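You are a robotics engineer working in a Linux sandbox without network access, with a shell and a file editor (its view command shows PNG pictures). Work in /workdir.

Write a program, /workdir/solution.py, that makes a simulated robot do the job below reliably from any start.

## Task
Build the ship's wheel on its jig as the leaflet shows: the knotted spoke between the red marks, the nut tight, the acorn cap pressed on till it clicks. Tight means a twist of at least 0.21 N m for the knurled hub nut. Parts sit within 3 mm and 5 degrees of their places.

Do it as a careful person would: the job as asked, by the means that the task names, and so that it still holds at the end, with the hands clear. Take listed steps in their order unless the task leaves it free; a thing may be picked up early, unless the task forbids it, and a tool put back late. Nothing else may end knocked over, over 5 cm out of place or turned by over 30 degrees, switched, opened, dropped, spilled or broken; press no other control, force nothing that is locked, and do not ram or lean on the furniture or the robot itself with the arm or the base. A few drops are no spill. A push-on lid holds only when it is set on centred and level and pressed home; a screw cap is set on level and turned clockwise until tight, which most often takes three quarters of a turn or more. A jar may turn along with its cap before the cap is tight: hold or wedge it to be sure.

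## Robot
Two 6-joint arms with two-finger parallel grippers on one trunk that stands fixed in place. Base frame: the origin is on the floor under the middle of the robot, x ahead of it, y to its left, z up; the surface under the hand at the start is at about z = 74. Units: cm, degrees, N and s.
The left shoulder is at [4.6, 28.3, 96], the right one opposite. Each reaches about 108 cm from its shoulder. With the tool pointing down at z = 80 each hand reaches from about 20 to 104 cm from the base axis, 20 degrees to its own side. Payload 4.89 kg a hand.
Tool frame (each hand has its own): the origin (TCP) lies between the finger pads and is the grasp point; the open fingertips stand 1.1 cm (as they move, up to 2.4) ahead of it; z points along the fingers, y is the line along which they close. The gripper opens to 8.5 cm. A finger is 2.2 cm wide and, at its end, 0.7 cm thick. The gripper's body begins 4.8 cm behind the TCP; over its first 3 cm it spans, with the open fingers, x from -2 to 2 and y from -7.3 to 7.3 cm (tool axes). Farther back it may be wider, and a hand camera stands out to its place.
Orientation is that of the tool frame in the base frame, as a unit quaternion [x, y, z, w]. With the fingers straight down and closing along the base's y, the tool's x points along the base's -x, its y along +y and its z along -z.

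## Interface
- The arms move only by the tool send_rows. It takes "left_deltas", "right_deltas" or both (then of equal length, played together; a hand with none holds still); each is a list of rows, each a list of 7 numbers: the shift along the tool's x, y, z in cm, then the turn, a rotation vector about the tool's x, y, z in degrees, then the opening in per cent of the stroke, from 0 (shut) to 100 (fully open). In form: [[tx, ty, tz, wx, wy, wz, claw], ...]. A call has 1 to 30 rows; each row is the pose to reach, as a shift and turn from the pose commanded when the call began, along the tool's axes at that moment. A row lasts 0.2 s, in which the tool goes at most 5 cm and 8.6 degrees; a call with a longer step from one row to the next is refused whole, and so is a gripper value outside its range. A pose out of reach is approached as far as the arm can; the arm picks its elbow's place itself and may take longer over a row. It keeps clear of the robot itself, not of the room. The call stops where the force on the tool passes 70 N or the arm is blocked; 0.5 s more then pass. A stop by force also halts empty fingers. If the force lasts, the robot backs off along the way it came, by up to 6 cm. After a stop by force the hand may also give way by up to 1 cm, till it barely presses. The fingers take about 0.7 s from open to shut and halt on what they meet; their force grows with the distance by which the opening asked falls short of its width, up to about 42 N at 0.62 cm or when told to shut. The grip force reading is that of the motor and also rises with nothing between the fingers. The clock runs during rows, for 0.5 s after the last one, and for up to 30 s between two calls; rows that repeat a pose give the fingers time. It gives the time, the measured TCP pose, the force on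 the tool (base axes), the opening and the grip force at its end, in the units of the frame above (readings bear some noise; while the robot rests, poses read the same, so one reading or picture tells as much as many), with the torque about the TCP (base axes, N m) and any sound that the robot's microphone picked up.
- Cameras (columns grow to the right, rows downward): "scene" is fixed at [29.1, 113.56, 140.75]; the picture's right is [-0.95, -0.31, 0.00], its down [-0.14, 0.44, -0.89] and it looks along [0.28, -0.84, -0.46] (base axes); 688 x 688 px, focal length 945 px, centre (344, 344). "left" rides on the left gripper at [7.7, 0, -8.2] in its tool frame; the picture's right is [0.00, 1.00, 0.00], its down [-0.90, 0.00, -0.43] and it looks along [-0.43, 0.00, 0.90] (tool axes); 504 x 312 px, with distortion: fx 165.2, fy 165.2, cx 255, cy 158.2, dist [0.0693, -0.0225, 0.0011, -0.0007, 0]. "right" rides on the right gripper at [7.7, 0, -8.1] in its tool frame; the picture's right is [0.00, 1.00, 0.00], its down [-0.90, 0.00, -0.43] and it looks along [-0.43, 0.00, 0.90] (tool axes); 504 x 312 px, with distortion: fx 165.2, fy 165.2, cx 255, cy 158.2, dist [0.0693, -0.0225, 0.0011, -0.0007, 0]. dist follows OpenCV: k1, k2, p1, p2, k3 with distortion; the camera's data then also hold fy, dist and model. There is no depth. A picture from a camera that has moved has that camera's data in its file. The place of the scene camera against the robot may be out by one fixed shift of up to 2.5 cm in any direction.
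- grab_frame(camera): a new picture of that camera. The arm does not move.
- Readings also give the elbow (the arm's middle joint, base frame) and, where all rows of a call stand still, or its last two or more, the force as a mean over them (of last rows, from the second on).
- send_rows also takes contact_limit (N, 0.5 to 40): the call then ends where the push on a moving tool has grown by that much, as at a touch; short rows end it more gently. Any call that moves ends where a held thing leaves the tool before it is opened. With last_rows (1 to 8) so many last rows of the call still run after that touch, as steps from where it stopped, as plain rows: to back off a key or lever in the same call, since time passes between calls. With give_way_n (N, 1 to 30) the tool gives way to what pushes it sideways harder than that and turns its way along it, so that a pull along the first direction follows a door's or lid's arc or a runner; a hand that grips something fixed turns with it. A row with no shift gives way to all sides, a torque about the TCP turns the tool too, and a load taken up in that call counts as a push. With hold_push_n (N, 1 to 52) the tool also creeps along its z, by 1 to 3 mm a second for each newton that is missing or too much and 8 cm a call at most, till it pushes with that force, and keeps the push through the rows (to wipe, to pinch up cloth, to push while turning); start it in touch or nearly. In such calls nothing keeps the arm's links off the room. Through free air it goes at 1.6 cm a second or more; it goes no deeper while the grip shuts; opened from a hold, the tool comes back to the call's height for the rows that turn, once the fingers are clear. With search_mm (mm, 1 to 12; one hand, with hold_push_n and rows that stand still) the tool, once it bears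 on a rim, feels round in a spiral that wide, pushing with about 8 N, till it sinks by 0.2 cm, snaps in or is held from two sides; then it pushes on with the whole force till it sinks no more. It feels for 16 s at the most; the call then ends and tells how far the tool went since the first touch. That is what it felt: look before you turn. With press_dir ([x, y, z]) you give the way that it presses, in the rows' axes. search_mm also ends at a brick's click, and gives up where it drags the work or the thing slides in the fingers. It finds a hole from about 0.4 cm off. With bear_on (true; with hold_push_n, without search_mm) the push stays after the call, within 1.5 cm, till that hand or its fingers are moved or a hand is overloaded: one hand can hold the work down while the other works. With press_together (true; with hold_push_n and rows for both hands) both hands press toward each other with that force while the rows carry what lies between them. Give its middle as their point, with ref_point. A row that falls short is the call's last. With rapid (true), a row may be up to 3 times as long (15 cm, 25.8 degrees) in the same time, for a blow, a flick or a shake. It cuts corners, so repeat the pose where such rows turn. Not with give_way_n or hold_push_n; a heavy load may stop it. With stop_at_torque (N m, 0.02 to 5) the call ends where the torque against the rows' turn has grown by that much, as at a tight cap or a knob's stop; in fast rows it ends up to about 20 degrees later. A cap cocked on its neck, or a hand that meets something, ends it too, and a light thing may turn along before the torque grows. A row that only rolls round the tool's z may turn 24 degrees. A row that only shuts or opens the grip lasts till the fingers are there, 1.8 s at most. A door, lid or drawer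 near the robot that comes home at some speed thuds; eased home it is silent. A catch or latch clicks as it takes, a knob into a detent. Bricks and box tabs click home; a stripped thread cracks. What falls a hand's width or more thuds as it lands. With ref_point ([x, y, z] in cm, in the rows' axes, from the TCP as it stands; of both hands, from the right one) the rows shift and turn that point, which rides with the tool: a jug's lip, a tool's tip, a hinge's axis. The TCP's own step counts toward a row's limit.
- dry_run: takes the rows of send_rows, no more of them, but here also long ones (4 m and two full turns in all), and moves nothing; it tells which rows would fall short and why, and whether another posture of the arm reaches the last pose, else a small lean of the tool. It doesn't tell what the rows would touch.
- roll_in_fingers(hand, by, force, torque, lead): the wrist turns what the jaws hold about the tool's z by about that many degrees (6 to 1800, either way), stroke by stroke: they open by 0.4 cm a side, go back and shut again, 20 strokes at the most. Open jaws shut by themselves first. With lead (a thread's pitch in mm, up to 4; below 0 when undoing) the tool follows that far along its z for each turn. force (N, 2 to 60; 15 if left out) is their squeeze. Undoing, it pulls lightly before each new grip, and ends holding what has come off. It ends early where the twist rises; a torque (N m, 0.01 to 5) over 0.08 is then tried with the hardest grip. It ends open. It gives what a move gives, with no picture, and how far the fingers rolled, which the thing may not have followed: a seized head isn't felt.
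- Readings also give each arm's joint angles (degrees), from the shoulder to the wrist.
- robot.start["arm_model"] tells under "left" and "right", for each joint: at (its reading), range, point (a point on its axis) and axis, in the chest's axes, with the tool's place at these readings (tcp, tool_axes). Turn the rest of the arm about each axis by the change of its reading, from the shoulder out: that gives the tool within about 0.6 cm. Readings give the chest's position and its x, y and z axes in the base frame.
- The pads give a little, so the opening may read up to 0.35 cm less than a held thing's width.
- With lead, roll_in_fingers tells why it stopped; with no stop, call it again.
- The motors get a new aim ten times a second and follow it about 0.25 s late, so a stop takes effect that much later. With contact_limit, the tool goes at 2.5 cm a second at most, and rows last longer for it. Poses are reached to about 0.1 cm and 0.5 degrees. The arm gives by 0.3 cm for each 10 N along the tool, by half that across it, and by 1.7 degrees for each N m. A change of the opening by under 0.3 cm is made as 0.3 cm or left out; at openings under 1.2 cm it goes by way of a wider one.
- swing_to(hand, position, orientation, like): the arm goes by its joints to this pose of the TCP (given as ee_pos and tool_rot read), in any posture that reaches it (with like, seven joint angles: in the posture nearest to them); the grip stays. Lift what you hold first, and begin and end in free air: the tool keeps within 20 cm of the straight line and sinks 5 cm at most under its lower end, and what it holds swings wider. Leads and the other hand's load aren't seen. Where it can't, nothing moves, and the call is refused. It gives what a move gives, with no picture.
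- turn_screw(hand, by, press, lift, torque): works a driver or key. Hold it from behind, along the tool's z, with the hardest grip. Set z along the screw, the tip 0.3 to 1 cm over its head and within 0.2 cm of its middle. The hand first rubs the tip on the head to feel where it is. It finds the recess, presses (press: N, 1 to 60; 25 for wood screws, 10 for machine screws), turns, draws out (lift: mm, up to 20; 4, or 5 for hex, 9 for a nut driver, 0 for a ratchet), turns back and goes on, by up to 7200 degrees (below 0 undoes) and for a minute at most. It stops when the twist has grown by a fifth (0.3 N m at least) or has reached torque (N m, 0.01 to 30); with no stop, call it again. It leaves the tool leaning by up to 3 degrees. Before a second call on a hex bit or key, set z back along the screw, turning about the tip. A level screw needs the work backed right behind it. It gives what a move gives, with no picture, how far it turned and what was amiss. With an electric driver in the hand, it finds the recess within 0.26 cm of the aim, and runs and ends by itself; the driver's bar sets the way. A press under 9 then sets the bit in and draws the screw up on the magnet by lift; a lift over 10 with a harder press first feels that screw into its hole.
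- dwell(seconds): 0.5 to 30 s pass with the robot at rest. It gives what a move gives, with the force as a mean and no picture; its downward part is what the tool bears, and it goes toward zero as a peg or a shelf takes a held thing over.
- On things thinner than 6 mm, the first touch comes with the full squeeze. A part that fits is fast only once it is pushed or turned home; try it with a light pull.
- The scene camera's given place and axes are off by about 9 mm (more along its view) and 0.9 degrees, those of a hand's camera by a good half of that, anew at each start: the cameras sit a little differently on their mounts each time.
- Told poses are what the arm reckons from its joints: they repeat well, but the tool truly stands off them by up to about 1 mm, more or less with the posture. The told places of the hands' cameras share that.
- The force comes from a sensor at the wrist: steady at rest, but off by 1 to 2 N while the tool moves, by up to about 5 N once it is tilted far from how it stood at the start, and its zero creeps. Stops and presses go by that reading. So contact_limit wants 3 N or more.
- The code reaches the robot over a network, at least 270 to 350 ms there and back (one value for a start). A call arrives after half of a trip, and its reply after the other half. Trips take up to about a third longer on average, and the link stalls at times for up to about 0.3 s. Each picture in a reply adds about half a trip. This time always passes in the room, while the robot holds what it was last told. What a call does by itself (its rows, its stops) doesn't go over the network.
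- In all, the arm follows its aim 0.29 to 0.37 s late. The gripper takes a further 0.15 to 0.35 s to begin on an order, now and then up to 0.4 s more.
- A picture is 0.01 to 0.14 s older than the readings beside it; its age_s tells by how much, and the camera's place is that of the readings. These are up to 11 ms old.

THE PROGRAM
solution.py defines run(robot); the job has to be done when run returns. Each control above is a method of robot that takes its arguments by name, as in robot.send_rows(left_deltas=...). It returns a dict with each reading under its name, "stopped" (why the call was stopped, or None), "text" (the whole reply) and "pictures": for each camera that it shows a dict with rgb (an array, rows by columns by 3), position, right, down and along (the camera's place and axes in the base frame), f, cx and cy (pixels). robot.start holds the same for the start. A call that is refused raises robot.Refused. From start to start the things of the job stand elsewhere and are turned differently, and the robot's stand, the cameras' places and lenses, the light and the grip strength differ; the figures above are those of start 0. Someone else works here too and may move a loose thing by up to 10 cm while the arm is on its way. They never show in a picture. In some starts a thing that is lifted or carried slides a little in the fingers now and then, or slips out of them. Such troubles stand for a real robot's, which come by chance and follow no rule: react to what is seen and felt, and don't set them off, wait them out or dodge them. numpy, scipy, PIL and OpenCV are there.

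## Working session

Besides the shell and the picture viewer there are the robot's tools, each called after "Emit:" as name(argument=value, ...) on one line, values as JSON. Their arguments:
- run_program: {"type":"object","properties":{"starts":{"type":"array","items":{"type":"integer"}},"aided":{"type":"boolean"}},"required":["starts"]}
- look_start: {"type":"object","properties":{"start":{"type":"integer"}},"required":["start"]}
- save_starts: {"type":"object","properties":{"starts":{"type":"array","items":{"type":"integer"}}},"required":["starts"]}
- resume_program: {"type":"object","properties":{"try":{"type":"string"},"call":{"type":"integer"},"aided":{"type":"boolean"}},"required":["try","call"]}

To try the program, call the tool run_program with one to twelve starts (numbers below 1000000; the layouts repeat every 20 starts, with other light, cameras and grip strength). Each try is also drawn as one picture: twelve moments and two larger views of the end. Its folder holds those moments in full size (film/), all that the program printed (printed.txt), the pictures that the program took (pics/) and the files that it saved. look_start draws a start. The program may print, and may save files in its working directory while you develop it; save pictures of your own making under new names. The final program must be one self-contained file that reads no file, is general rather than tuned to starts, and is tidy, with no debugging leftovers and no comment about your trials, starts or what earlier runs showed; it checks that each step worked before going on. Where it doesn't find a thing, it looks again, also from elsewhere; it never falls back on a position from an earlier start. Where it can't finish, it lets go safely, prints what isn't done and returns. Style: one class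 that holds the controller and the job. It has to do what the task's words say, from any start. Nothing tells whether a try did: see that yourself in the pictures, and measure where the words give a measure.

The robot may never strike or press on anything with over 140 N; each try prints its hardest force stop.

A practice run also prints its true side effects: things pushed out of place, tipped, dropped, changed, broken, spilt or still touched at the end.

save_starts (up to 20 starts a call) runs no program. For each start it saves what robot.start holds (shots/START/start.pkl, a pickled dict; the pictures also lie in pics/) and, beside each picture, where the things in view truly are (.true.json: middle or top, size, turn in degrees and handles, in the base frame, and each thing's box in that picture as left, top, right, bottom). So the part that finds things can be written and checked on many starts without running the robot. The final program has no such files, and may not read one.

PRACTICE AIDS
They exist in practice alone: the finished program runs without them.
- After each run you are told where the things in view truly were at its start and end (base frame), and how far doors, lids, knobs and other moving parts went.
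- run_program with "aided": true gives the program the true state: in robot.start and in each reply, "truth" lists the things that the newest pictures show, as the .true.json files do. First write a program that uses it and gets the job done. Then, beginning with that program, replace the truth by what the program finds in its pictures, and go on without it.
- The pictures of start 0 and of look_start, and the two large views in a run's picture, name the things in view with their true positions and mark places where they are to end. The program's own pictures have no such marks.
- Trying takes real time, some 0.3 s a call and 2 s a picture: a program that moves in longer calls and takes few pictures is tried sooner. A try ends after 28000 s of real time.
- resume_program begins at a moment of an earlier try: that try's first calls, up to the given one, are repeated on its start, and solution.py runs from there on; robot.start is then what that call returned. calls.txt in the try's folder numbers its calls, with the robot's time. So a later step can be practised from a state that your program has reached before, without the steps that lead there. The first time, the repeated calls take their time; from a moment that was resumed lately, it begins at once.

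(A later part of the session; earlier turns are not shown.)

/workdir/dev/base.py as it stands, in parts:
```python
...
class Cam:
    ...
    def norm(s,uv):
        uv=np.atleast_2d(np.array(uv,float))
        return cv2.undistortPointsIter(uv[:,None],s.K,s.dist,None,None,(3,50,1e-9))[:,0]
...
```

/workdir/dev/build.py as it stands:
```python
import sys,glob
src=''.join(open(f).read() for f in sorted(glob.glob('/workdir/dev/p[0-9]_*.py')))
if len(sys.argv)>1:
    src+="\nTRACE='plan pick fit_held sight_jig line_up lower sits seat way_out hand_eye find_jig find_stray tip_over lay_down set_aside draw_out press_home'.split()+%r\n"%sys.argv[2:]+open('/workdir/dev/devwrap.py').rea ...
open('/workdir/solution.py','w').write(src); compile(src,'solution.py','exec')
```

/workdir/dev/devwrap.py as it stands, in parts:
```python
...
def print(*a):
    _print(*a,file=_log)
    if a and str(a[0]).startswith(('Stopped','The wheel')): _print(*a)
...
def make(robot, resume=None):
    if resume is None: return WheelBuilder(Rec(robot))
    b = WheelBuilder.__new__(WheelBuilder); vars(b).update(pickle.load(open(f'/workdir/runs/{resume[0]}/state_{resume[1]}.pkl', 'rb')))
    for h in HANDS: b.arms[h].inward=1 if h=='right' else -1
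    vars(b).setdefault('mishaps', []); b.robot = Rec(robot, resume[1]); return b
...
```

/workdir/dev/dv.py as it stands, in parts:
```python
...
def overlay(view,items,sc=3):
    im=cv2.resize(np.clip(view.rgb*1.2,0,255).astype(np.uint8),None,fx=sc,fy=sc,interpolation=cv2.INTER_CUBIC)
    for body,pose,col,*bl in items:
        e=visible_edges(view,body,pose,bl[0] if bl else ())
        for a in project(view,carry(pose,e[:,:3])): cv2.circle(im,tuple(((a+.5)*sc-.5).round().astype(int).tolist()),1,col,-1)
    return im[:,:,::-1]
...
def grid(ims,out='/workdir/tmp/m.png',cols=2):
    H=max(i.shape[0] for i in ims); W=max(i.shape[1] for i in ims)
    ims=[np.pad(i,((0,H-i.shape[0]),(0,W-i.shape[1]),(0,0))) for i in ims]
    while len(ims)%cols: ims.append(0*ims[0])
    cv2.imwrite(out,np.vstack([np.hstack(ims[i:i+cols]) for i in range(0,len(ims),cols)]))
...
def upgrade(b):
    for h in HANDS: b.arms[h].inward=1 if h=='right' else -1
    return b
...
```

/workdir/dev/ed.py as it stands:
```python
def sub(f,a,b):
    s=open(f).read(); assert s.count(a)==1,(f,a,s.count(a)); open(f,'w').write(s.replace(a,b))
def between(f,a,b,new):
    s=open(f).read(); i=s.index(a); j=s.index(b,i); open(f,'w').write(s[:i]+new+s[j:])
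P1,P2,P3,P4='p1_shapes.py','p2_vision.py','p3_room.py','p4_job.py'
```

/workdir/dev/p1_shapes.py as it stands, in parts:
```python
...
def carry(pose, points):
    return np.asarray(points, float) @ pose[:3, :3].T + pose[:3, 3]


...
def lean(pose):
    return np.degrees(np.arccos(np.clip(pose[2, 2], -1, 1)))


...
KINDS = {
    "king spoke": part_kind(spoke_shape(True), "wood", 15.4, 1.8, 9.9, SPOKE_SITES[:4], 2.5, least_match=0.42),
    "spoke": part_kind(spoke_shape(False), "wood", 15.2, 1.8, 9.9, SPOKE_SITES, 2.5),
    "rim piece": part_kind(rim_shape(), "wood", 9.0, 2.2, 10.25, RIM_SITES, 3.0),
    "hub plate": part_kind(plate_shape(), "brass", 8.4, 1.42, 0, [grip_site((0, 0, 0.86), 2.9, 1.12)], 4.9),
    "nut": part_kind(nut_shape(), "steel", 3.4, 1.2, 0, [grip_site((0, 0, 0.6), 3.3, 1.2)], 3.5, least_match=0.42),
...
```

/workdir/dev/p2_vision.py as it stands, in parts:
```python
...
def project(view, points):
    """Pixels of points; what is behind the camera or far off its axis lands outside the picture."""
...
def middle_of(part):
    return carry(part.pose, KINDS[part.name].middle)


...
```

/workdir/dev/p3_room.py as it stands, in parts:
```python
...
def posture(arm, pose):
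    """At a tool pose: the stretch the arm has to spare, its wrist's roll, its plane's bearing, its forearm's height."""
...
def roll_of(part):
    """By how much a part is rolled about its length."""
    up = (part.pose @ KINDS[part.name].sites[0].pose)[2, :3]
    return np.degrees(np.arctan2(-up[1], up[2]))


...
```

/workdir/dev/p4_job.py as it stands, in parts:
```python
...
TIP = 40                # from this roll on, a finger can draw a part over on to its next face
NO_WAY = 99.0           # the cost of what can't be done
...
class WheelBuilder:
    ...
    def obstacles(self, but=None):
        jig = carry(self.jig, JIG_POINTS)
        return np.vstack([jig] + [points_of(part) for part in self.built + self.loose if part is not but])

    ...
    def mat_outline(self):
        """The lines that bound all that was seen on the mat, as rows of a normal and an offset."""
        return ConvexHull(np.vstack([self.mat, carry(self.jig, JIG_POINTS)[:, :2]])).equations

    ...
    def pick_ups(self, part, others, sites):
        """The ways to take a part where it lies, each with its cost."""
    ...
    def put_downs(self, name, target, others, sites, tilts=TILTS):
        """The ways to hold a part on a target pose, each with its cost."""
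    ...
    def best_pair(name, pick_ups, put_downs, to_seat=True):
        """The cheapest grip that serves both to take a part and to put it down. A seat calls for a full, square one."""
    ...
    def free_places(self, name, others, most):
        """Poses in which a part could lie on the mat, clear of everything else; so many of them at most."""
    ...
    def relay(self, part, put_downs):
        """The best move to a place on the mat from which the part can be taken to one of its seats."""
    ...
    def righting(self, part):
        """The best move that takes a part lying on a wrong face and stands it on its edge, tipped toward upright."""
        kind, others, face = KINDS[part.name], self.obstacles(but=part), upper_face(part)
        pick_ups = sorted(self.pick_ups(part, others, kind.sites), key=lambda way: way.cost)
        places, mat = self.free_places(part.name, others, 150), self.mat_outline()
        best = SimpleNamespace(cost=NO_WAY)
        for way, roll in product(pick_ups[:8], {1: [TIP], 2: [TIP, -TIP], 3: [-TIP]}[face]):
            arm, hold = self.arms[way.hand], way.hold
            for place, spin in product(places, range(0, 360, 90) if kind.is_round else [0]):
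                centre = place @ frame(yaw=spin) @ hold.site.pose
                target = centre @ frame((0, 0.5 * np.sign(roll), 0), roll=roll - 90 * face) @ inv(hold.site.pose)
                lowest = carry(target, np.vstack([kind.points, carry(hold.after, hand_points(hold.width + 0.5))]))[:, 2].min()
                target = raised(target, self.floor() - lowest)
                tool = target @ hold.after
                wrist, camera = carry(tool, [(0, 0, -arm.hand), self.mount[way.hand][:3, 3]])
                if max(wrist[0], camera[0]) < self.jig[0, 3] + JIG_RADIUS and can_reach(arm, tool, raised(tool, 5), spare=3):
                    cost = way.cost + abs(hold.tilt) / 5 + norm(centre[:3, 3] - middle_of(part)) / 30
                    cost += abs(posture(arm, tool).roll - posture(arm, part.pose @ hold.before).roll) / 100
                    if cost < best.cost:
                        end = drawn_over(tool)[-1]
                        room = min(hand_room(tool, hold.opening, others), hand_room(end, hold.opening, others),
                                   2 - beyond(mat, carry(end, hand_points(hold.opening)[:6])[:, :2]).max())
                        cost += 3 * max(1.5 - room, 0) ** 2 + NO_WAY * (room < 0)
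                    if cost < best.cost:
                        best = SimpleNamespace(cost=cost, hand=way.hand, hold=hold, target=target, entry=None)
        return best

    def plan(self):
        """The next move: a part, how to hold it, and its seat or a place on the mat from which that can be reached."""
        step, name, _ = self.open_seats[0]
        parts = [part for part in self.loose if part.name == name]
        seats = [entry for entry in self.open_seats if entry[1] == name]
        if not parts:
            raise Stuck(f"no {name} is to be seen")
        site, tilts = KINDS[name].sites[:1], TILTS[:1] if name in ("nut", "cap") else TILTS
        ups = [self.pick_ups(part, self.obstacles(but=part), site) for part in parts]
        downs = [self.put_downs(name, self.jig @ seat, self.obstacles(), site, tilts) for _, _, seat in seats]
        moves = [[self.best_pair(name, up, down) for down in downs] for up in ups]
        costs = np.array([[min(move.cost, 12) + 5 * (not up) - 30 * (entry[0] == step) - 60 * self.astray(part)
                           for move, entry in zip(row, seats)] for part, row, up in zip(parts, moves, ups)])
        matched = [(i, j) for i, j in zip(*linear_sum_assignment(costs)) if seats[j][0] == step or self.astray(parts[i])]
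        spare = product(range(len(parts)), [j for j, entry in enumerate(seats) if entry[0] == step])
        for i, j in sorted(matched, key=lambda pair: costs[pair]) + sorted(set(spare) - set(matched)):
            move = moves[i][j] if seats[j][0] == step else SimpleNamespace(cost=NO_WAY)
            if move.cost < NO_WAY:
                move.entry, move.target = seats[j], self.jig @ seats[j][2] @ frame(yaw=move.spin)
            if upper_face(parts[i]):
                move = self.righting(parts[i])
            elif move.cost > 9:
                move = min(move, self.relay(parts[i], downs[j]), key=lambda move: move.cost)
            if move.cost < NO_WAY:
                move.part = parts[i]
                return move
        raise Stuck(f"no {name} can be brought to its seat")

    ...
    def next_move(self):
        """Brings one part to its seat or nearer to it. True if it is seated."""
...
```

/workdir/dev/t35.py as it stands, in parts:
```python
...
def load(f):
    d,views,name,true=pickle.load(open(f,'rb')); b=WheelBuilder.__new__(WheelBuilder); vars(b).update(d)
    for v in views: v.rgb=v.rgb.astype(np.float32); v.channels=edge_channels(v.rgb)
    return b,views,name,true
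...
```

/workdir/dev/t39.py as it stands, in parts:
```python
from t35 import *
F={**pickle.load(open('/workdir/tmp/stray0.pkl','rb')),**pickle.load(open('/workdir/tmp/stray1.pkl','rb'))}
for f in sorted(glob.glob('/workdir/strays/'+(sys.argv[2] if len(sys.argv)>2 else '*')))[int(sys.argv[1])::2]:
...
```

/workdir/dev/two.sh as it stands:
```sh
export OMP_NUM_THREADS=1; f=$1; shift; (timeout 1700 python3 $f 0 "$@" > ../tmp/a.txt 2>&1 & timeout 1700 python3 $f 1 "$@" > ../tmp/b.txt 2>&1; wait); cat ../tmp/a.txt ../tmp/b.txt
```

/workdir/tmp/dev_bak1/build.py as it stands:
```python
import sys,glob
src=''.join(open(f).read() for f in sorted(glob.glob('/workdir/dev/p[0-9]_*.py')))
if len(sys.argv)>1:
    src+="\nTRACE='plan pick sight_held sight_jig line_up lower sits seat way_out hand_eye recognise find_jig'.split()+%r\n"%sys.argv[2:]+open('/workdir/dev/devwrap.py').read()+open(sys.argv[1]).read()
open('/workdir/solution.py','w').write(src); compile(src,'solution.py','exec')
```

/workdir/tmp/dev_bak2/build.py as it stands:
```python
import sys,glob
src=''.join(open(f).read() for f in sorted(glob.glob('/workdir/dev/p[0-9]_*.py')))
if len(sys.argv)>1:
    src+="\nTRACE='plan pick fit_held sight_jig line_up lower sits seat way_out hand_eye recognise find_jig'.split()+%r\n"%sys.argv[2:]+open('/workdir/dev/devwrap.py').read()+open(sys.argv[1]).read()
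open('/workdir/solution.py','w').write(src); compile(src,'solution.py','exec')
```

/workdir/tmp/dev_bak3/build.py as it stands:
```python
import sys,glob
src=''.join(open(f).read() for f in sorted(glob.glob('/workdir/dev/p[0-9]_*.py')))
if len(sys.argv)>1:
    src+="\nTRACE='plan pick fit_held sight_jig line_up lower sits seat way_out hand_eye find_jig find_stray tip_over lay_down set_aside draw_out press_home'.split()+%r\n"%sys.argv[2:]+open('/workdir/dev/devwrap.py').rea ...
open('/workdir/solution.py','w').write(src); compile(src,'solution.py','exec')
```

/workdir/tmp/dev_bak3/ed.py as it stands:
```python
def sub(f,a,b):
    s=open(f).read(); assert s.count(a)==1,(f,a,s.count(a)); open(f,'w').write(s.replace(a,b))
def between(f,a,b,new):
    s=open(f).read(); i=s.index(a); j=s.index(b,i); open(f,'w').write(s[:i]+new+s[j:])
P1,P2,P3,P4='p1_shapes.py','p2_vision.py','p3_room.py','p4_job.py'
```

```bash
cd /workdir/dev && cat > /tmp/e.py <<'E'
from ed import *
sub(P4,'''        downs = [self.put_downs(name, self.jig @ seat, self.obstacles(), site, tilts) for _, _, seat in seats]
        moves = [[self.best_pair(name, up, down) for down in downs] for up in ups]
''','''        downs = [[self.put_downs(name, self.jig @ seat, self.obstacles(but=part), site, tilts) for _, _, seat in seats]
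                 for part in parts]
        moves = [[self.best_pair(name, up, down) for down in row] for up, row in zip(ups, downs)]
''')
sub(P4,'self.relay(parts[i], downs[j])','self.relay(parts[i], downs[i][j])')
E
PYTHONPATH=. python3 /tmp/e.py; cat > t40.py <<'E'
from t35 import *
F={**pickle.load(open('/workdir/tmp/stray0.pkl','rb')),**pickle.load(open('/workdir/tmp/stray1.pkl','rb'))}
ims=[]
for k in sys.argv[1:]:
    b,views,name,true=load(f'/workdir/strays/{k}.pkl'); upgrade(b); vars(b).setdefault('mishaps',[]); P=F[k]; b.loose.append(P)
    print(k,'lean',lean(P.pose),'roll',roll_of(P),'mid',middle_of(P),carry(inv(b.jig),middle_of(P)),true and true['centre'],P.match)
    ups=b.pick_ups(P,b.obstacles(but=P),KINDS[name].sites)
    for u in sorted(ups,key=lambda u:u.cost)[:8]:
        h=u.hold; print(f"  {u.cost:.1f} {u.hand[0]} s{[x is h.site for x in KINDS[name].sites].index(True)} turn{h.turn} t{h.tilt} r{h.roll:.0f} b{h.back}")
    for v in views[:2]:
        c=project(v,middle_of(P)).astype(int); im=overlay(v,[(KINDS[name].shape,P.pose,(0,255,0))],4)
        y,x=max(c[1]*4-240,0),max(c[0]*4-300,0); ims.append(im[y:y+480,x:x+600].copy())
grid(ims)
E
python3 t40.py 4005_318 4012_300; python3 t39.py 0 '4019_733*'; python3 t9.py 0
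```

```text
4005_318 lean 3.7597539258716037 roll -3.5785856688495485 mid [68.57  5.76 80.08] [3.06 5.75 3.51] [68.5, 5.7, 80.2] 0.703831809912776
  3.0 l s0 turn180 t15 r0 b0
  3.3 l s0 turn180 t0 r0 b0.45
  3.3 r s0 turn180 t15 r0 b0
  3.5 r s0 turn0 t-15 r0 b0
  3.6 r s0 turn180 t0 r0 b0.45
  3.7 l s0 turn180 t22 r0 b0
  3.8 r s0 turn0 t0 r0 b0.45
  3.9 l s0 turn180 t8 r0 b0
4012_300 lean 30.79626106080454 roll 14.63049168886944 mid [66.58 -5.45 78.88] [-8.97 -5.43  2.27] [66.5, -5.4, 79.0] 0.7395685364932809
  4.2 l s1 turn0 t-15 r0 b0
  4.2 r s1 turn180 t15 r0 b0
  4.3 r s1 turn0 t-15 r0 b0
  4.3 l s1 turn0 t-8 r0 b0.2
  4.3 r s1 turn180 t8 r0 b0.2
  4.4 r s1 turn0 t-8 r0 b0.2
  4.5 l s1 turn180 t15 r0 b0
  4.6 l s1 turn180 t8 r0 b0.2
4019_733 nut lean0J z81.8: S2 r s0 t0 r0 b0 0s
0 19 kR sL sL sL sL sL sL sL rR rR rR rR rR rR rR rR hL nR cL 15s
```

View /workdir/tmp/m.png

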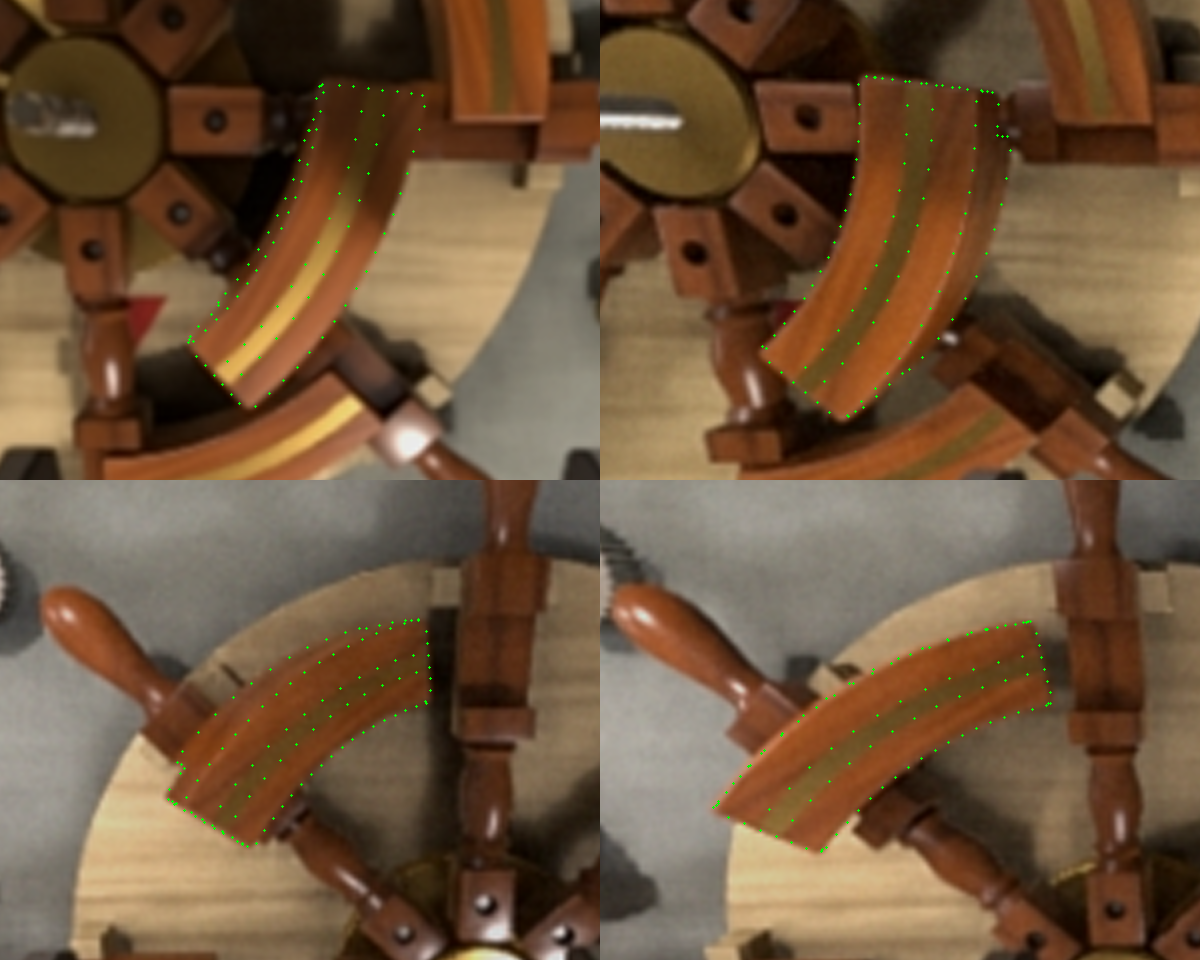

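```bash
cd /workdir/dev && python3 t39.py 0 '4005_318*'; python3 t39.py 0 '4012_300*'; bash two.sh t32.py | tr '|' '\n' | grep -c . ; cat ../tmp/a.txt ../tmp/b.txt | tr '|' '\n' | grep '\*\*\*'
```

```text
4005_318 rim p lean4J z80.1: S3 l s0 t15 r0 b0 1s
4012_300 rim p lean31J z78.9: R9 r s1 t-15 r0 b0 17s
46
```

```bash
cd /workdir/dev && cat eres.py && cat devwrap.py && cat eslip.py && cat events.py
```

```text
def run(robot):
    b=make(robot,RESUME)
    try:
        for _ in range(MOVES):
            if b.open_seats: b.next_move()
    except Exception: print('Stopped',traceback.format_exc())


# ================= DEV ONLY =================
import pickle, os, sys, time, traceback
_log=open('log.txt','w',buffering=1); _print=print
def print(*a):
    _print(*a,file=_log)
    if a and str(a[0]).startswith(('Stopped','The wheel')): _print(*a)
np.set_printoptions(precision=2, suppress=True, linewidth=200)
_t0=time.time(); CAP=3300
class Rec:
    """Recording proxy."""
    def __init__(s, robot, n=0):
        s.r, s.start, s.Refused, s.n = robot, robot.start, robot.Refused, n
        s.f = open('calls.pkl', 'wb'); s.dump('start', {}, robot.start)
    def dump(s, name, kw, o):
        o = {k: v for k, v in o.items()}
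        pickle.dump((name, kw, o), s.f); s.f.flush()
    def __getattr__(s, name):
        def call(**kw):
            if time.time() - _t0 > CAP: raise SystemError('real-time cap')
            o = getattr(s.r, name)(**kw); s.n += 1; s.dump(name, kw, o)
            if name != 'grab_frame' and name != 'dry_run':
                h = kw.get('hand') or ('left' if 'left_deltas' in kw else 'right')
                rows = kw.get(h + '_deltas', [])
                extra = [l for l in o['text'].split('\n') if not l.startswith(("stopped", 'left_', 'right_', 'chest', 'clock', 'left joints allow', 'right joints allow'))]
                print(f"  #{s.n} {name[:9]} {h[0]} n={len(rows)}", {k: v for k, v in kw.items() if 'deltas' not in k and k != 'hand'} or '', o[h + '_ee_pos'], 'F', o[h + '_ft_force'], 'M', o[h + '_moment'], 'w', o[h + '_grip_width'], o[h + '_finger_force'], 'q7', o[h + '_joint angles'][6], 't', o['clock'], (o["stopped"] or "")[:70], extra or '')
            else: print(f"  #{s.n} {name}")
            return o
        return call
def short(x):
    if isinstance(x, np.ndarray) and x.shape == (4, 4): return f"[{x[0,3]:.2f} {x[1,3]:.2f} {x[2,3]:.2f} y{heading(x):.1f} l{min(lean(x),180-lean(x)):.1f}]"
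    if isinstance(x, SimpleNamespace):
        if hasattr(x, 'rgb'): return 'view'
        if hasattr(x, 'size'): return f'{norm(x.pose[:2,3]):.1f}/{heading(x.pose):.0f}'
        return '{' + ' '.join(f"{k}={short(v)}" for k, v in vars(x).items() if k not in ('before', 'after', 'size', 'width', 'firm')) + '}'
    if isinstance(x, (float, np.floating)): return f"{x:.2f}"
    if isinstance(x, (list, tuple)): return '(' + ', '.join(short(v) for v in x) + ')' if len(x) < 22 else '(...)'
    if isinstance(x, np.ndarray) and x.size > 12: return 'array'
    return str(x)
def traced(f, name):
    def g(*a, **k):
        t = time.time(); r = f(*a, **k)
        print(f"{name}({', '.join(short(v) for v in a if isinstance(v, str))}) -> {short(r)}" + (f" {time.time()-t:.0f}s" if time.time() - t > 2 else ''))
        return r
    return g
for _n in TRACE:
    if hasattr(WheelBuilder, _n): setattr(WheelBuilder, _n, traced(getattr(WheelBuilder, _n), _n))
    elif _n in globals(): globals()[_n] = traced(globals()[_n], _n)
def save_state(b):
    pickle.dump({k: v for k, v in vars(b).items() if k != 'robot'}, open(f'state_{b.robot.n}.pkl', 'wb')); print('STATE', b.robot.n, 'open', len(b.open_seats))
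def make(robot, resume=None):
    if resume is None: return WheelBuilder(Rec(robot))
    b = WheelBuilder.__new__(WheelBuilder); vars(b).update(pickle.load(open(f'/workdir/runs/{resume[0]}/state_{resume[1]}.pkl', 'rb')))
    for h in HANDS: b.arms[h].inward=1 if h=='right' else -1
    vars(b).setdefault('mishaps', []); b.robot = Rec(robot, resume[1]); return b
_nm=WheelBuilder.next_move
def _next(self):
    save_state(self); r=_nm(self); print('MOVE', r, 'real', round(time.time()-_t0)); return r
WheelBuilder.next_move=_next
CAP=7000
def run(robot):
    b=make(robot)
    rng=np.random.default_rng(int(robot.start['pictures']['left']['rgb'].astype(int).sum())%100003)
    when=set(rng.choice(8,2,replace=False))|set(8+rng.choice(8,2,replace=False))|{int(rng.integers(16,19))}
    print('FORCED',sorted(map(int,when)))
    travel,send=b.travel,b.send; S=SimpleNamespace(on=False)
    def my_travel(self,hand,goal):
        n=19-len(b.open_seats); S.on=bool(b.held) and n in when and not b.held.hold.face
        if S.on: when.discard(n)
        return travel(hand,goal)
    def my_send(self,hand,poses,**k):
        if not (S.on and b.held and hand==b.held.hand): return send(hand,poses,**k)
        S.on=False; name=b.held.name
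        send(hand,poses[:int(rng.integers(1,len(poses)+1))])
        if b.held:
            print('FORCED DROP',name,b.last_seen); b.opening[hand]=b.width(hand)+1.3; send(hand,[b.aim[hand]]); b.held=None
        return 'dropped'
    WheelBuilder.travel=my_travel; WheelBuilder.send=my_send
    b.build()
"""One line per move that was not plain."""
import sys,re,glob
for d in sorted(sum((glob.glob('/workdir/runs/'+a) for a in sys.argv[1:]),[])):
    import os
    T=open(d+('/log.txt' if os.path.exists(d+'/log.txt') else '/printed.txt')).read()
    out=[]; n=0; searches=0
    for m in re.split(r'(?m)^STATE ',T)[1:]:
        n+=1; st=m.split()[0]; ev=[]
        pl=re.search(r'plan\(\) -> \{cost=([\d.]+) hand=(\w).*tilt=(-?\d+) roll=(-?\d+).*?part=\{name=(\w+)',m)
        searches+=len(re.findall('search_mm',m))
        for l in m.split('\n'):
            if 'left the tool' in l or 'thud' in l:
                g=re.search(r'#(\d+) \w+ \w n=(\d+).*?(\[[-\d., ]+\])',l); ev.append(f"{'DROP' if 'left the tool' in l else 'thud'}#{g.group(1)} n={g.group(2)} {g.group(3)} {(re.search(r'row ([0-9]+)',l) or [0,''])[1]}")
            elif re.match(r'(pick|line_up|lower|sits|press_home|fetch)\(.*-> (False|None)',l): ev.append(l.split('(')[0]+'!')
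            elif re.match(r'(set_aside|lay_down|draw_out|tip_over|find_jig)\(',l): ev.append(l.split('(')[0])
            elif l.startswith('FORCED DROP'): ev.append('F'+l[l.index('['):])
            elif l.startswith('find_stray'): ev.append('stray:'+(' '.join(re.search(r'(l[\d.]+)\] match=([\d.]+)',l).groups()) if 'None' not in l else '-'))
            elif l.startswith('Stopped') or 'Error' in l: ev.append(l[:60])
        if ev: out.append(f"  @{st} {pl.group(5)+' '+pl.group(2)+' t'+pl.group(3)+' r'+pl.group(4) if pl else ''}: "+', '.join(ev))
    print(d.split('/')[-1],'moves',n,'searches',searches,'BUILT' if 'wheel is built' in T else 'FAILED')
    last=None
    for o in out:
        k=re.sub(r'@\d+','',o)
        if k!=last: print(o)
        last=k
```

```bash
cd /workdir/dev && ls ../runs | tail -14 && cat > eauto.py <<'E'
CASES=[('021_start4004',94,4),('021_start4015',72,3),('021_start4012',300,3),('021_start4008',466,3),('021_start4019',733,3),('021_start4003',172,3),('021_start4005',318,2)]
def run(robot):
    for d,n,moves in CASES:
        st=pickle.load(open(f'/workdir/runs/{d}/state_{n}.pkl','rb'))
        if abs(st['reading']['clock']-robot.start['clock'])<3 and norm(np.subtract(st['reading']['left_ee_pos'],robot.start['left_ee_pos']))<1: break
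    else: raise SystemError('no case %s'%robot.start['clock'])
    b=make(robot,(d,n))
    try:
        for _ in range(moves):
            if b.open_seats: b.next_move()
    except Exception: print('Stopped',traceback.format_exc())
E
python3 build.py eauto.py; for c in 4004/state_94 4015/state_72 4012/state_300 4008/state_466 4019/state_733 4003/state_172 4005/state_318; do ls ../runs/021_start$c.pkl; done
```

```text
019_start0
020_start2017
021_start4001
021_start4003
021_start4004
021_start4005
021_start4006
021_start4008
021_start4009
021_start4012
021_start4014
021_start4015
021_start4017
021_start4019
../runs/021_start4004/state_94.pkl
../runs/021_start4015/state_72.pkl
../runs/021_start4012/state_300.pkl
../runs/021_start4008/state_466.pkl
../runs/021_start4019/state_733.pkl
../runs/021_start4003/state_172.pkl
../runs/021_start4005/state_318.pkl
```

Emit:
resume_program(try="021_start4004", call=94, aided=true)

```text
start 4004: the program ran to its end; ended at 504 s after 99 calls; force stops 0; side effects: none; picture: runs/022_start4004/film.png
truly, at the start (base frame, cm): knotted king spoke middle [58.0, -35.0, 76.1], turned -90.0 degrees; turned wheel spoke middle [55.8, 25.2, 76.1], turned 90.0 degrees; turned wheel spoke middle [60.7, 25.0, 76.1], turned 90.0 degrees; turned wheel spoke middle [65.6, 25.4, 76.1], turned 90.0 degrees; turned wheel spoke middle [70.5, 25.2, 76.1], turned 90.0 degrees; turned wheel spoke middle [75.4, 25.0, 76.1], turned 90.0 degrees; turned wheel spoke middle [80.3, 25.4, 76.1], turned 90.0 degrees; turned wheel spoke middle [85.2, 25.2, 76.1], turned 90.0 degrees; curved rim piece middle [83.7, -26.5, 76.3], turned 0.0 degrees; curved rim piece middle [83.7, -38.5, 76.3], turned 0.0 degrees; curved rim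 piece middle [77.5, -26.5, 76.3], turned 0.0 degrees; curved rim piece middle [77.5, -38.5, 76.3], turned 0.0 degrees; curved rim piece middle [71.3, -26.5, 76.3], turned 0.0 degrees; curved rim piece middle [71.3, -38.5, 76.3], turned 0.0 degrees; curved rim piece middle [65.1, -26.5, 76.3], turned 0.0 degrees; curved rim piece middle [64.5, -39.4, 76.3], turned -31.0 degrees
truly, at the end (base frame, cm): knotted king spoke middle [80.5, -5.0, 78.3], turned 0.0 degrees; turned wheel spoke middle [77.5, -12.1, 78.3], turned -45.0 degrees; turned wheel spoke middle [59.3, -32.1, 76.1], turned 90.0 degrees; turned wheel spoke middle [65.6, 25.4, 76.1], turned 90.0 degrees; turned wheel spoke middle [70.5, 25.2, 76.1], turned 90.0 degrees; turned wheel spoke middle [75.4, 25.0, 76.1], turned 90.0 degrees; turned wheel spoke middle [80.3, 25.4, 76.1], turned 90.0 degrees; turned wheel spoke middle [85.2, 25.2, 76.1], turned 90.0 degrees; curved rim piece middle [83.7, -26.5, 76.3], turned 0.0 degrees; curved rim piece middle [83.7, -38.5, 76.3], turned 0.0 degrees; curved rim piece middle [77.5, -26.5, 76.3], turned 0.0 degrees; curved rim piece middle [77.5, -38.5, 76.3], turned 0.0 degrees; curved rim piece middle [71.3, -26.5, 76.3], turned 0.0 degrees; curved rim piece middle [71.3, -38.5, 76.3], turned 0.0 degrees; curved rim piece middle [65.1, -26.5, 76.3], turned 0.0 degrees; curved rim piece middle [64.5, -39.4, 76.3], turned -31.0 degrees
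```

Emit:
resume_program(try="021_start4015", call=72, aided=true)

```text
start 4015: the program ran to its end; ended at 363 s after 74 calls; force stops 0; side effects: none; picture: runs/023_start4015/film.png
truly, at the start (base frame, cm): knotted king spoke middle [58.0, -40.0, 76.1], turned -90.0 degrees; turned wheel spoke middle [55.8, 20.2, 76.1], turned 90.0 degrees; turned wheel spoke middle [60.7, 20.0, 76.1], turned 90.0 degrees; turned wheel spoke middle [65.6, 20.4, 76.1], turned 90.0 degrees; turned wheel spoke middle [70.5, 20.2, 76.1], turned 90.0 degrees; turned wheel spoke middle [75.4, 20.0, 76.1], turned 90.0 degrees; turned wheel spoke middle [80.3, 20.4, 76.1], turned 90.0 degrees; turned wheel spoke middle [85.2, 20.2, 76.1], turned 90.0 degrees; curved rim piece middle [83.7, -31.5, 76.3], turned 0.0 degrees; curved rim piece middle [83.7, -43.5, 76.3], turned 0.0 degrees; curved rim piece middle [77.5, -31.5, 76.3], turned 0.0 degrees; curved rim piece middle [77.5, -43.5, 76.3], turned 0.0 degrees; curved rim piece middle [71.3, -31.5, 76.3], turned 0.0 degrees; curved rim piece middle [71.3, -43.5, 76.3], turned 0.0 degrees; curved rim piece middle [65.1, -31.5, 76.3], turned 0.0 degrees; curved rim piece middle [65.1, -43.5, 76.3], turned 0.0 degrees
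truly, at the end (base frame, cm): knotted king spoke middle [80.5, -10.0, 78.3], turned 0.0 degrees; turned wheel spoke middle [55.8, 20.2, 76.1], turned 90.0 degrees; turned wheel spoke middle [61.1, -39.9, 76.1], turned -90.0 degrees; turned wheel spoke middle [65.6, 20.4, 76.1], turned 90.0 degrees; turned wheel spoke middle [70.5, 20.2, 76.1], turned 90.0 degrees; turned wheel spoke middle [75.4, 20.0, 76.1], turned 90.0 degrees; turned wheel spoke middle [80.3, 20.4, 76.1], turned 90.0 degrees; turned wheel spoke middle [85.2, 20.2, 76.1], turned 90.0 degrees; curved rim piece middle [83.7, -31.5, 76.3], turned 0.0 degrees; curved rim piece middle [83.7, -43.5, 76.3], turned 0.0 degrees; curved rim piece middle [77.5, -31.5, 76.3], turned 0.0 degrees; curved rim piece middle [77.5, -43.5, 76.3], turned 0.0 degrees; curved rim piece middle [71.3, -31.5, 76.3], turned 0.0 degrees; curved rim piece middle [71.3, -43.5, 76.3], turned 0.0 degrees; curved rim piece middle [65.1, -31.5, 76.3], turned 0.0 degrees; curved rim piece middle [65.1, -43.5, 76.3], turned 0.0 degrees
```

```bash
cd /workdir/dev && python3 events.py '022_*' '023_*'; for r in 022_start4004 023_start4015; do grep -E '^(plan|find_stray|STATE|MOVE|tip_over|Stopped)' ../runs/$r/log.txt | cut -c1-250; done
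```

```text
022_start4004 moves 4 searches 0 FAILED
  @94 spoke r t0 r0: stray:l2.4 0.62, tip_over
  @119 spoke r t0 r0: stray:l3.0 0.63, tip_over
  @142 spoke r t0 r0: stray:l88.6 0.67, tip_over
  @165 spoke l t0 r0: stray:l0.0 0.64
023_start4015 moves 3 searches 0 FAILED
  @72 spoke r t0 r-29: stray:l44.6 0.70, tip_over
  @100 spoke r t0 r0: stray:l1.9 0.75, tip_over
  @123 spoke r t0 r0: stray:l1.7 0.74, tip_over
STATE 94 open 18
find_stray(spoke) -> {name=spoke pose=[61.04 -40.29 76.91 y-89.4 l2.4] match=0.62 count=129} 24s
plan() -> {cost=3.63 hand=right hold={opening=2.55 site=6.7/-0 face=2 turn=180 tilt=0 roll=0 back=0} target=[59.67 -41.94 77.19 y-90.0 l40.0] entry=None part={name=spoke pose=[61.04 -40.29 76.91 y-89.4 l2.4] match=0.62 count=129}} 3s
tip_over(right) -> None 13s
MOVE False real 302
STATE 119 open 18
find_stray(spoke) -> {name=spoke pose=[60.61 -41.87 76.94 y-90.9 l3.0] match=0.63 count=129} 24s
plan() -> {cost=1.51 hand=right hold={opening=3.00 site=9.5/-0 face=2 turn=180 tilt=0 roll=0 back=0} target=[59.67 -41.94 77.30 y-90.0 l40.0] entry=None part={name=spoke pose=[60.61 -41.87 76.94 y-90.9 l3.0] match=0.63 count=129}} 3s
tip_over(right) -> None 22s
MOVE False real 409
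STATE 142 open 18
find_stray(spoke) -> {name=spoke pose=[58.02 -41.89 76.10 y-82.7 l88.6] match=0.67 count=121} 4s
plan() -> {cost=1.47 hand=right hold={opening=2.80 site=9.5/-0 face=3 turn=180 tilt=0 roll=0 back=0} target=[59.56 -41.94 75.97 y90.0 l50.0] entry=None part={name=spoke pose=[58.02 -41.89 76.10 y-82.7 l88.6] match=0.67 count=121}} 2s
tip_over(right) -> None 19s
MOVE False real 484
STATE 165 open 18
find_stray(spoke) -> {name=spoke pose=[59.15 -41.87 75.17 y89.7 l0.0] match=0.64 count=148} 21s
plan() -> {cost=1.48 hand=left hold={opening=3.00 site=9.5/-0 face=0 turn=0 tilt=0 roll=0 back=0} spin=0 entry=(1, spoke, [0.00 0.00 0.80 y-45.0 l0.0]) target=[70.36 -5.08 77.37 y-45.2 l0.0] part={name=spoke pose=[55.65 15.31 75.16 y89.7 l0.0] match=
MOVE True real 605
STATE 72 open 18
find_stray(spoke) -> {name=spoke pose=[54.71 0.03 77.36 y-159.3 l44.6] match=0.70 count=117} 4s
plan() -> {cost=11.94 hand=right hold={opening=3.24 site=3.4/-0 face=2 turn=0 tilt=0 roll=-29.56 back=0} target=[59.80 -27.13 77.20 y90.0 l40.0] entry=None part={name=spoke pose=[54.71 0.03 77.36 y-159.3 l44.6] match=0.70 count=117}} 4s
tip_over(right) -> None 25s
MOVE False real 233
STATE 100 open 18
find_stray(spoke) -> {name=spoke pose=[60.23 -27.14 76.86 y95.4 l1.9] match=0.75 count=131} 4s
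plan() -> {cost=2.69 hand=right hold={opening=2.55 site=3.4/-0 face=2 turn=0 tilt=0 roll=0 back=0} target=[59.80 -28.63 77.20 y90.0 l40.0] entry=None part={name=spoke pose=[60.23 -27.14 76.86 y95.4 l1.9] match=0.75 count=131}} 2s
tip_over(right) -> None 17s
MOVE False real 305
STATE 123 open 18
find_stray(spoke) -> {name=spoke pose=[60.42 -28.57 76.87 y94.4 l1.7] match=0.74 count=130} 4s
plan() -> {cost=1.53 hand=right hold={opening=3.00 site=9.5/-0 face=2 turn=0 tilt=0 roll=0 back=0} target=[59.80 -30.13 77.32 y90.0 l40.0] entry=None part={name=spoke pose=[60.42 -28.57 76.87 y94.4 l1.7] match=0.74 count=130}} 2s
tip_over(right) -> None 17s
MOVE False real 382
```

```bash
cd /workdir/dev && cat > /tmp/e.py <<'E'
from ed import *
sub(P4,'''        pick_ups = sorted(self.pick_ups(part, others, kind.sites), key=lambda way: way.cost)
        places, mat = self.free_places(part.name, others, 150), self.mat_outline()
        best = SimpleNamespace(cost=NO_WAY)
        for way, roll in product(pick_ups[:8], {1: [TIP], 2: [TIP, -TIP], 3: [-TIP]}[face]):
''','''        pick_ups = self.pick_ups(part, others, kind.sites)
        for way in pick_ups:    # pushed off its middle, a part tends to slew rather than tip
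            way.cost += norm(way.hold.site.pose[:2, 3] - kind.sites[0].pose[:2, 3]) * 2
        pick_ups.sort(key=lambda way: way.cost)
        places, mat, near = self.free_places(part.name, others, 150), self.mat_outline(), cKDTree(others[:, :2])
        best = SimpleNamespace(cost=NO_WAY)
        for way, roll in product(pick_ups[:8], {1: [TIP], 2: [TIP, -TIP], 3: [-TIP]}[face]):
''')
sub(P4,'''                    cost += abs(posture(arm, tool).roll - posture(arm, part.pose @ hold.before).roll) / 100
''','''                    cost += abs(posture(arm, tool).roll - posture(arm, part.pose @ hold.before).roll) / 100
                    cost += max(5 - near.query(carry(place, kind.middle)[:2])[0], 0)
''')
E
PYTHONPATH=. python3 /tmp/e.py; bash two.sh t39.py | sort | grep ': T\|STUCK'; python3 build.py eauto.py
```

```text
4001_256 rim p lean178 z76.2: T3 r s0 t0 r0 b0 3s
4001_428 rim p lean89 z76.7: T2 r s0 t0 r0 b0 2s
4003_172 spoke lean166J z78.1: T4 r s0 t0 r0 b0 2s
4003_72 spoke lean90 z76.6: T5 r s0 t0 r0 b0 3s
4004_70 spoke lean176 z76.1: T10 r s0 t0 r0 b0.45 4s
4005_144 spoke lean89 z76.1: T2 l s0 t0 r0 b0 3s
4006_331 rim p lean89 z76.6: T10 r s1 t8 r0 b0 3s
4008_330 rim p lean90 z76.6: T9 r s0 t0 r0 b0.95 3s
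4009_355 rim p lean93 z77.5: T3 r s0 t0 r0 b0 2s
4012_167 spoke lean94J z78.6: T2 l s0 t0 r0 b0 2s
4012_53 king  lean90J z77.5: T4 r s0 t0 r0 b0 1s
4014_108 spoke lean91J z77.5: T2 l s0 t0 r0 b0 2s
4014_398 rim p lean92 z76.6: T8 r s3 t0 r0 b0 3s
4015_72 spoke lean135 z76.4: T23 r s2 t0 r-30 b0 4s
4017_217 spoke lean91 z76.0: T2 l s0 t0 r0 b0 2s
4017_54 king  lean90J z77.5: T4 r s0 t0 r0 b0 1s
4019_146 spoke lean177 z76.0: T4 l s0 t0 r0 b0 3s
4019_255 spoke lean93 z76.2: T1 l s0 t0 r0 b0 2s
4019_272 spoke lean93 z76.2: T1 l s0 t0 r0 b0 2s
4019_531 rim p lean161 z77.5: T2 r s0 t0 r0 b0 2s
```

Emit:
resume_program(try="021_start4012", call=300, aided=true)

```text
start 4012: the program ran to its end; ended at 853 s after 68 calls; force stops 0; side effects: none; picture: runs/024_start4012/film.png
truly, at the start (base frame, cm): knotted king spoke middle [63.0, -30.0, 76.1], turned -90.0 degrees; turned wheel spoke middle [60.8, 30.2, 76.1], turned 90.0 degrees; turned wheel spoke middle [65.7, 30.0, 76.1], turned 90.0 degrees; turned wheel spoke middle [70.6, 30.4, 76.1], turned 90.0 degrees; turned wheel spoke middle [75.5, 30.2, 76.1], turned 90.0 degrees; turned wheel spoke middle [80.4, 30.0, 76.1], turned 90.0 degrees; turned wheel spoke middle [85.3, 30.4, 76.1], turned 90.0 degrees; turned wheel spoke middle [90.2, 30.2, 76.1], turned 90.0 degrees; curved rim piece middle [88.7, -21.5, 76.3], turned 0.0 degrees; curved rim piece middle [88.7, -33.5, 76.3], turned 0.0 degrees; curved rim piece middle [82.5, -21.5, 76.3], turned 0.0 degrees; curved rim piece middle [82.5, -33.5, 76.3], turned 0.0 degrees; curved rim piece middle [77.4, -19.4, 76.3], turned -178.0 degrees; curved rim piece middle [76.3, -33.5, 76.3], turned 0.0 degrees; curved rim piece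 middle [71.4, -22.0, 76.3], turned 3.0 degrees; curved rim piece middle [71.7, -35.1, 76.3], turned 5.0 degrees
truly, at the end (base frame, cm): knotted king spoke middle [85.5, -0.1, 78.3], turned 0.0 degrees; turned wheel spoke middle [82.5, -7.0, 78.3], turned -45.0 degrees; turned wheel spoke middle [82.6, 7.0, 78.3], turned 45.0 degrees; turned wheel spoke middle [75.5, -9.9, 78.3], turned -91.0 degrees; turned wheel spoke middle [65.6, 0.1, 78.3], turned 180.0 degrees; turned wheel spoke middle [75.6, 9.9, 78.3], turned 90.0 degrees; turned wheel spoke middle [68.5, -7.0, 78.3], turned -135.0 degrees; turned wheel spoke middle [68.5, 7.0, 78.3], turned 135.0 degrees; curved rim piece middle [79.4, -9.5, 78.5], turned -68.0 degrees; curved rim piece middle [88.8, -33.5, 76.3], turned 0.0 degrees; curved rim piece middle [82.6, -21.5, 76.3], turned 0.0 degrees; curved rim piece middle [65.1, -28.5, 76.3], turned -61.0 degrees; curved rim piece middle [71.6, 9.6, 78.5], turned 113.0 degrees; curved rim piece middle [76.4, -33.5, 76.3], turned 0.0 degrees; curved rim piece middle [85.1, 3.9, 78.5], turned 22.0 degrees; curved rim piece middle [71.7, -35.1, 76.3], turned 5.0 degrees
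```

Emit:
resume_program(try="021_start4008", call=466, aided=true)

```text
start 4008: the program ran to its end; ended at 1267 s after 31 calls; force stops 0; side effects: none; picture: runs/025_start4008/film.png
truly, at the start (base frame, cm): knotted king spoke middle [63.0, -35.0, 76.1], turned -90.0 degrees; turned wheel spoke middle [60.8, 25.2, 76.1], turned 90.0 degrees; turned wheel spoke middle [65.7, 25.0, 76.1], turned 90.0 degrees; turned wheel spoke middle [70.6, 25.4, 76.1], turned 90.0 degrees; turned wheel spoke middle [74.6, 21.2, 76.1], turned -84.0 degrees; turned wheel spoke middle [80.4, 25.0, 76.1], turned 90.0 degrees; turned wheel spoke middle [85.3, 25.4, 76.1], turned 90.0 degrees; turned wheel spoke middle [90.2, 25.2, 76.1], turned 90.0 degrees; curved rim piece middle [88.7, -26.5, 76.3], turned 0.0 degrees; curved rim piece middle [88.7, -38.5, 76.3], turned 0.0 degrees; curved rim piece middle [82.5, -26.5, 76.3], turned 0.0 degrees; curved rim piece middle [82.5, -38.5, 76.3], turned 0.0 degrees; curved rim piece middle [76.3, -26.5, 76.3], turned 0.0 degrees; curved rim piece middle [76.3, -38.5, 76.3], turned 0.0 degrees; curved rim piece middle [70.1, -26.5, 76.3], turned 0.0 degrees; curved rim piece middle [69.0, -39.5, 76.3], turned -154.0 degrees
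truly, at the end (base frame, cm): knotted king spoke middle [85.4, -5.1, 78.3], turned 0.0 degrees; turned wheel spoke middle [82.4, -12.0, 78.3], turned -45.0 degrees; turned wheel spoke middle [65.6, -5.0, 78.3], turned -180.0 degrees; turned wheel spoke middle [68.5, -12.0, 78.3], turned -135.0 degrees; turned wheel spoke middle [75.5, 4.9, 78.3], turned 90.0 degrees; turned wheel spoke middle [75.5, -14.9, 78.3], turned -90.0 degrees; turned wheel spoke middle [82.4, 2.0, 78.3], turned 45.0 degrees; turned wheel spoke middle [68.5, 2.0, 78.3], turned 135.0 degrees; curved rim piece middle [79.4, -14.5, 78.5], turned -67.0 degrees; curved rim piece middle [84.9, -1.1, 78.5], turned 23.0 degrees; curved rim piece middle [84.9, -9.0, 78.5], turned -23.0 degrees; curved rim piece middle [71.5, 4.5, 78.5], turned 113.0 degrees; curved rim piece middle [66.0, -1.0, 78.5], turned 157.0 degrees; curved rim piece middle [79.4, 4.5, 78.5], turned 67.0 degrees; curved rim piece middle [66.0, -9.0, 78.5], turned -158.0 degrees; curved rim piece middle [71.5, -14.6, 78.5], turned -113.0 degrees
```

Emit:
resume_program(try="021_start4019", call=733, aided=true)

```text
start 4019: the program ran to its end; ended at 1779 s after 63 calls; force stops 0; side effects: none; picture: runs/026_start4019/film.png
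truly, at the start (base frame, cm): knotted king spoke middle [58.0, -35.0, 76.1], turned -90.0 degrees; turned wheel spoke middle [55.8, 25.2, 76.1], turned 90.0 degrees; turned wheel spoke middle [60.7, 25.0, 76.1], turned 90.0 degrees; turned wheel spoke middle [66.2, 26.5, 76.1], turned -97.0 degrees; turned wheel spoke middle [70.5, 25.2, 76.1], turned 90.0 degrees; turned wheel spoke middle [75.4, 25.0, 76.1], turned 90.0 degrees; turned wheel spoke middle [80.3, 25.4, 76.1], turned 90.0 degrees; turned wheel spoke middle [85.2, 25.2, 76.1], turned 90.0 degrees; curved rim piece middle [83.7, -26.5, 76.3], turned 0.0 degrees; curved rim piece middle [83.7, -38.5, 76.3], turned 0.0 degrees; curved rim piece middle [77.5, -26.5, 76.3], turned 0.0 degrees; curved rim piece middle [77.5, -38.5, 76.3], turned 0.0 degrees; curved rim piece middle [71.3, -26.5, 76.3], turned 0.0 degrees; curved rim piece middle [71.3, -38.5, 76.3], turned 0.0 degrees; curved rim piece middle [64.0, -26.0, 76.3], turned 30.0 degrees; curved rim piece middle [63.9, -39.5, 76.3], turned -12.0 degrees
truly, at the end (base frame, cm): knotted king spoke middle [80.5, -5.0, 78.3], turned 0.0 degrees; turned wheel spoke middle [63.5, -11.9, 78.3], turned -135.0 degrees; turned wheel spoke middle [77.5, 2.0, 78.3], turned 45.0 degrees; turned wheel spoke middle [70.5, -14.9, 78.3], turned -90.0 degrees; turned wheel spoke middle [77.5, -12.0, 78.3], turned -45.0 degrees; turned wheel spoke middle [63.6, 2.0, 78.3], turned 135.0 degrees; turned wheel spoke middle [70.5, 4.9, 78.3], turned 90.0 degrees; turned wheel spoke middle [60.7, -5.0, 78.3], turned 180.0 degrees; curved rim piece middle [61.0, -8.9, 78.5], turned -158.0 degrees; curved rim piece middle [61.0, -1.1, 78.5], turned 158.0 degrees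; curved rim piece middle [66.5, -14.5, 78.5], turned -113.0 degrees; curved rim piece middle [80.1, -1.1, 78.5], turned 23.0 degrees; curved rim piece middle [74.4, -14.5, 78.5], turned -68.0 degrees; curved rim piece middle [74.4, 4.5, 78.5], turned 68.0 degrees; curved rim piece middle [66.6, 4.5, 78.5], turned 113.0 degrees; curved rim piece middle [80.0, -9.0, 78.5], turned -23.0 degrees
```

Emit:
resume_program(try="021_start4003", call=172, aided=true)

```text
start 4003: the program ran to its end; ended at 590 s after 75 calls; force stops 0; side effects: none; picture: runs/027_start4003/film.png
truly, at the start (base frame, cm): knotted king spoke middle [56.6, -31.4, 76.1], turned 105.0 degrees; turned wheel spoke middle [55.8, 30.2, 76.1], turned 90.0 degrees; turned wheel spoke middle [60.7, 30.0, 76.1], turned 90.0 degrees; turned wheel spoke middle [65.6, 30.4, 76.1], turned 90.0 degrees; turned wheel spoke middle [70.5, 30.2, 76.1], turned 90.0 degrees; turned wheel spoke middle [75.4, 30.0, 76.1], turned 90.0 degrees; turned wheel spoke middle [80.3, 30.4, 76.1], turned 90.0 degrees; turned wheel spoke middle [85.2, 30.2, 76.1], turned 90.0 degrees; curved rim piece middle [83.7, -21.5, 76.3], turned 0.0 degrees; curved rim piece middle [83.7, -33.5, 76.3], turned 0.0 degrees; curved rim piece middle [77.5, -21.5, 76.3], turned 0.0 degrees; curved rim piece middle [77.5, -33.5, 76.3], turned 0.0 degrees; curved rim piece middle [71.3, -21.5, 76.3], turned 0.0 degrees; curved rim piece middle [71.3, -33.5, 76.3], turned 0.0 degrees; curved rim piece middle [65.1, -21.5, 76.3], turned 0.0 degrees; curved rim piece middle [64.2, -32.1, 76.3], turned 24.0 degrees
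truly, at the end (base frame, cm): knotted king spoke middle [80.5, 0.0, 78.3], turned 0.0 degrees; turned wheel spoke middle [70.5, -9.9, 78.3], turned -90.0 degrees; turned wheel spoke middle [63.5, 7.0, 78.3], turned 135.0 degrees; turned wheel spoke middle [77.5, 7.0, 78.3], turned 45.0 degrees; turned wheel spoke middle [70.5, 30.2, 76.1], turned 90.0 degrees; turned wheel spoke middle [75.4, 30.0, 76.1], turned 91.0 degrees; turned wheel spoke middle [80.3, 30.4, 76.1], turned 90.0 degrees; turned wheel spoke middle [64.1, 29.4, 76.1], turned 59.0 degrees; curved rim piece middle [83.7, -21.5, 76.3], turned 0.0 degrees; curved rim piece middle [83.7, -33.5, 76.3], turned 0.0 degrees; curved rim piece middle [77.5, -21.5, 76.3], turned 0.0 degrees; curved rim piece middle [77.5, -33.5, 76.3], turned 0.0 degrees; curved rim piece middle [71.3, -21.5, 76.3], turned 0.0 degrees; curved rim piece middle [71.3, -33.5, 76.3], turned 0.0 degrees; curved rim piece middle [65.1, -21.5, 76.3], turned 0.0 degrees; curved rim piece middle [64.2, -32.1, 76.3], turned 24.0 degrees
```

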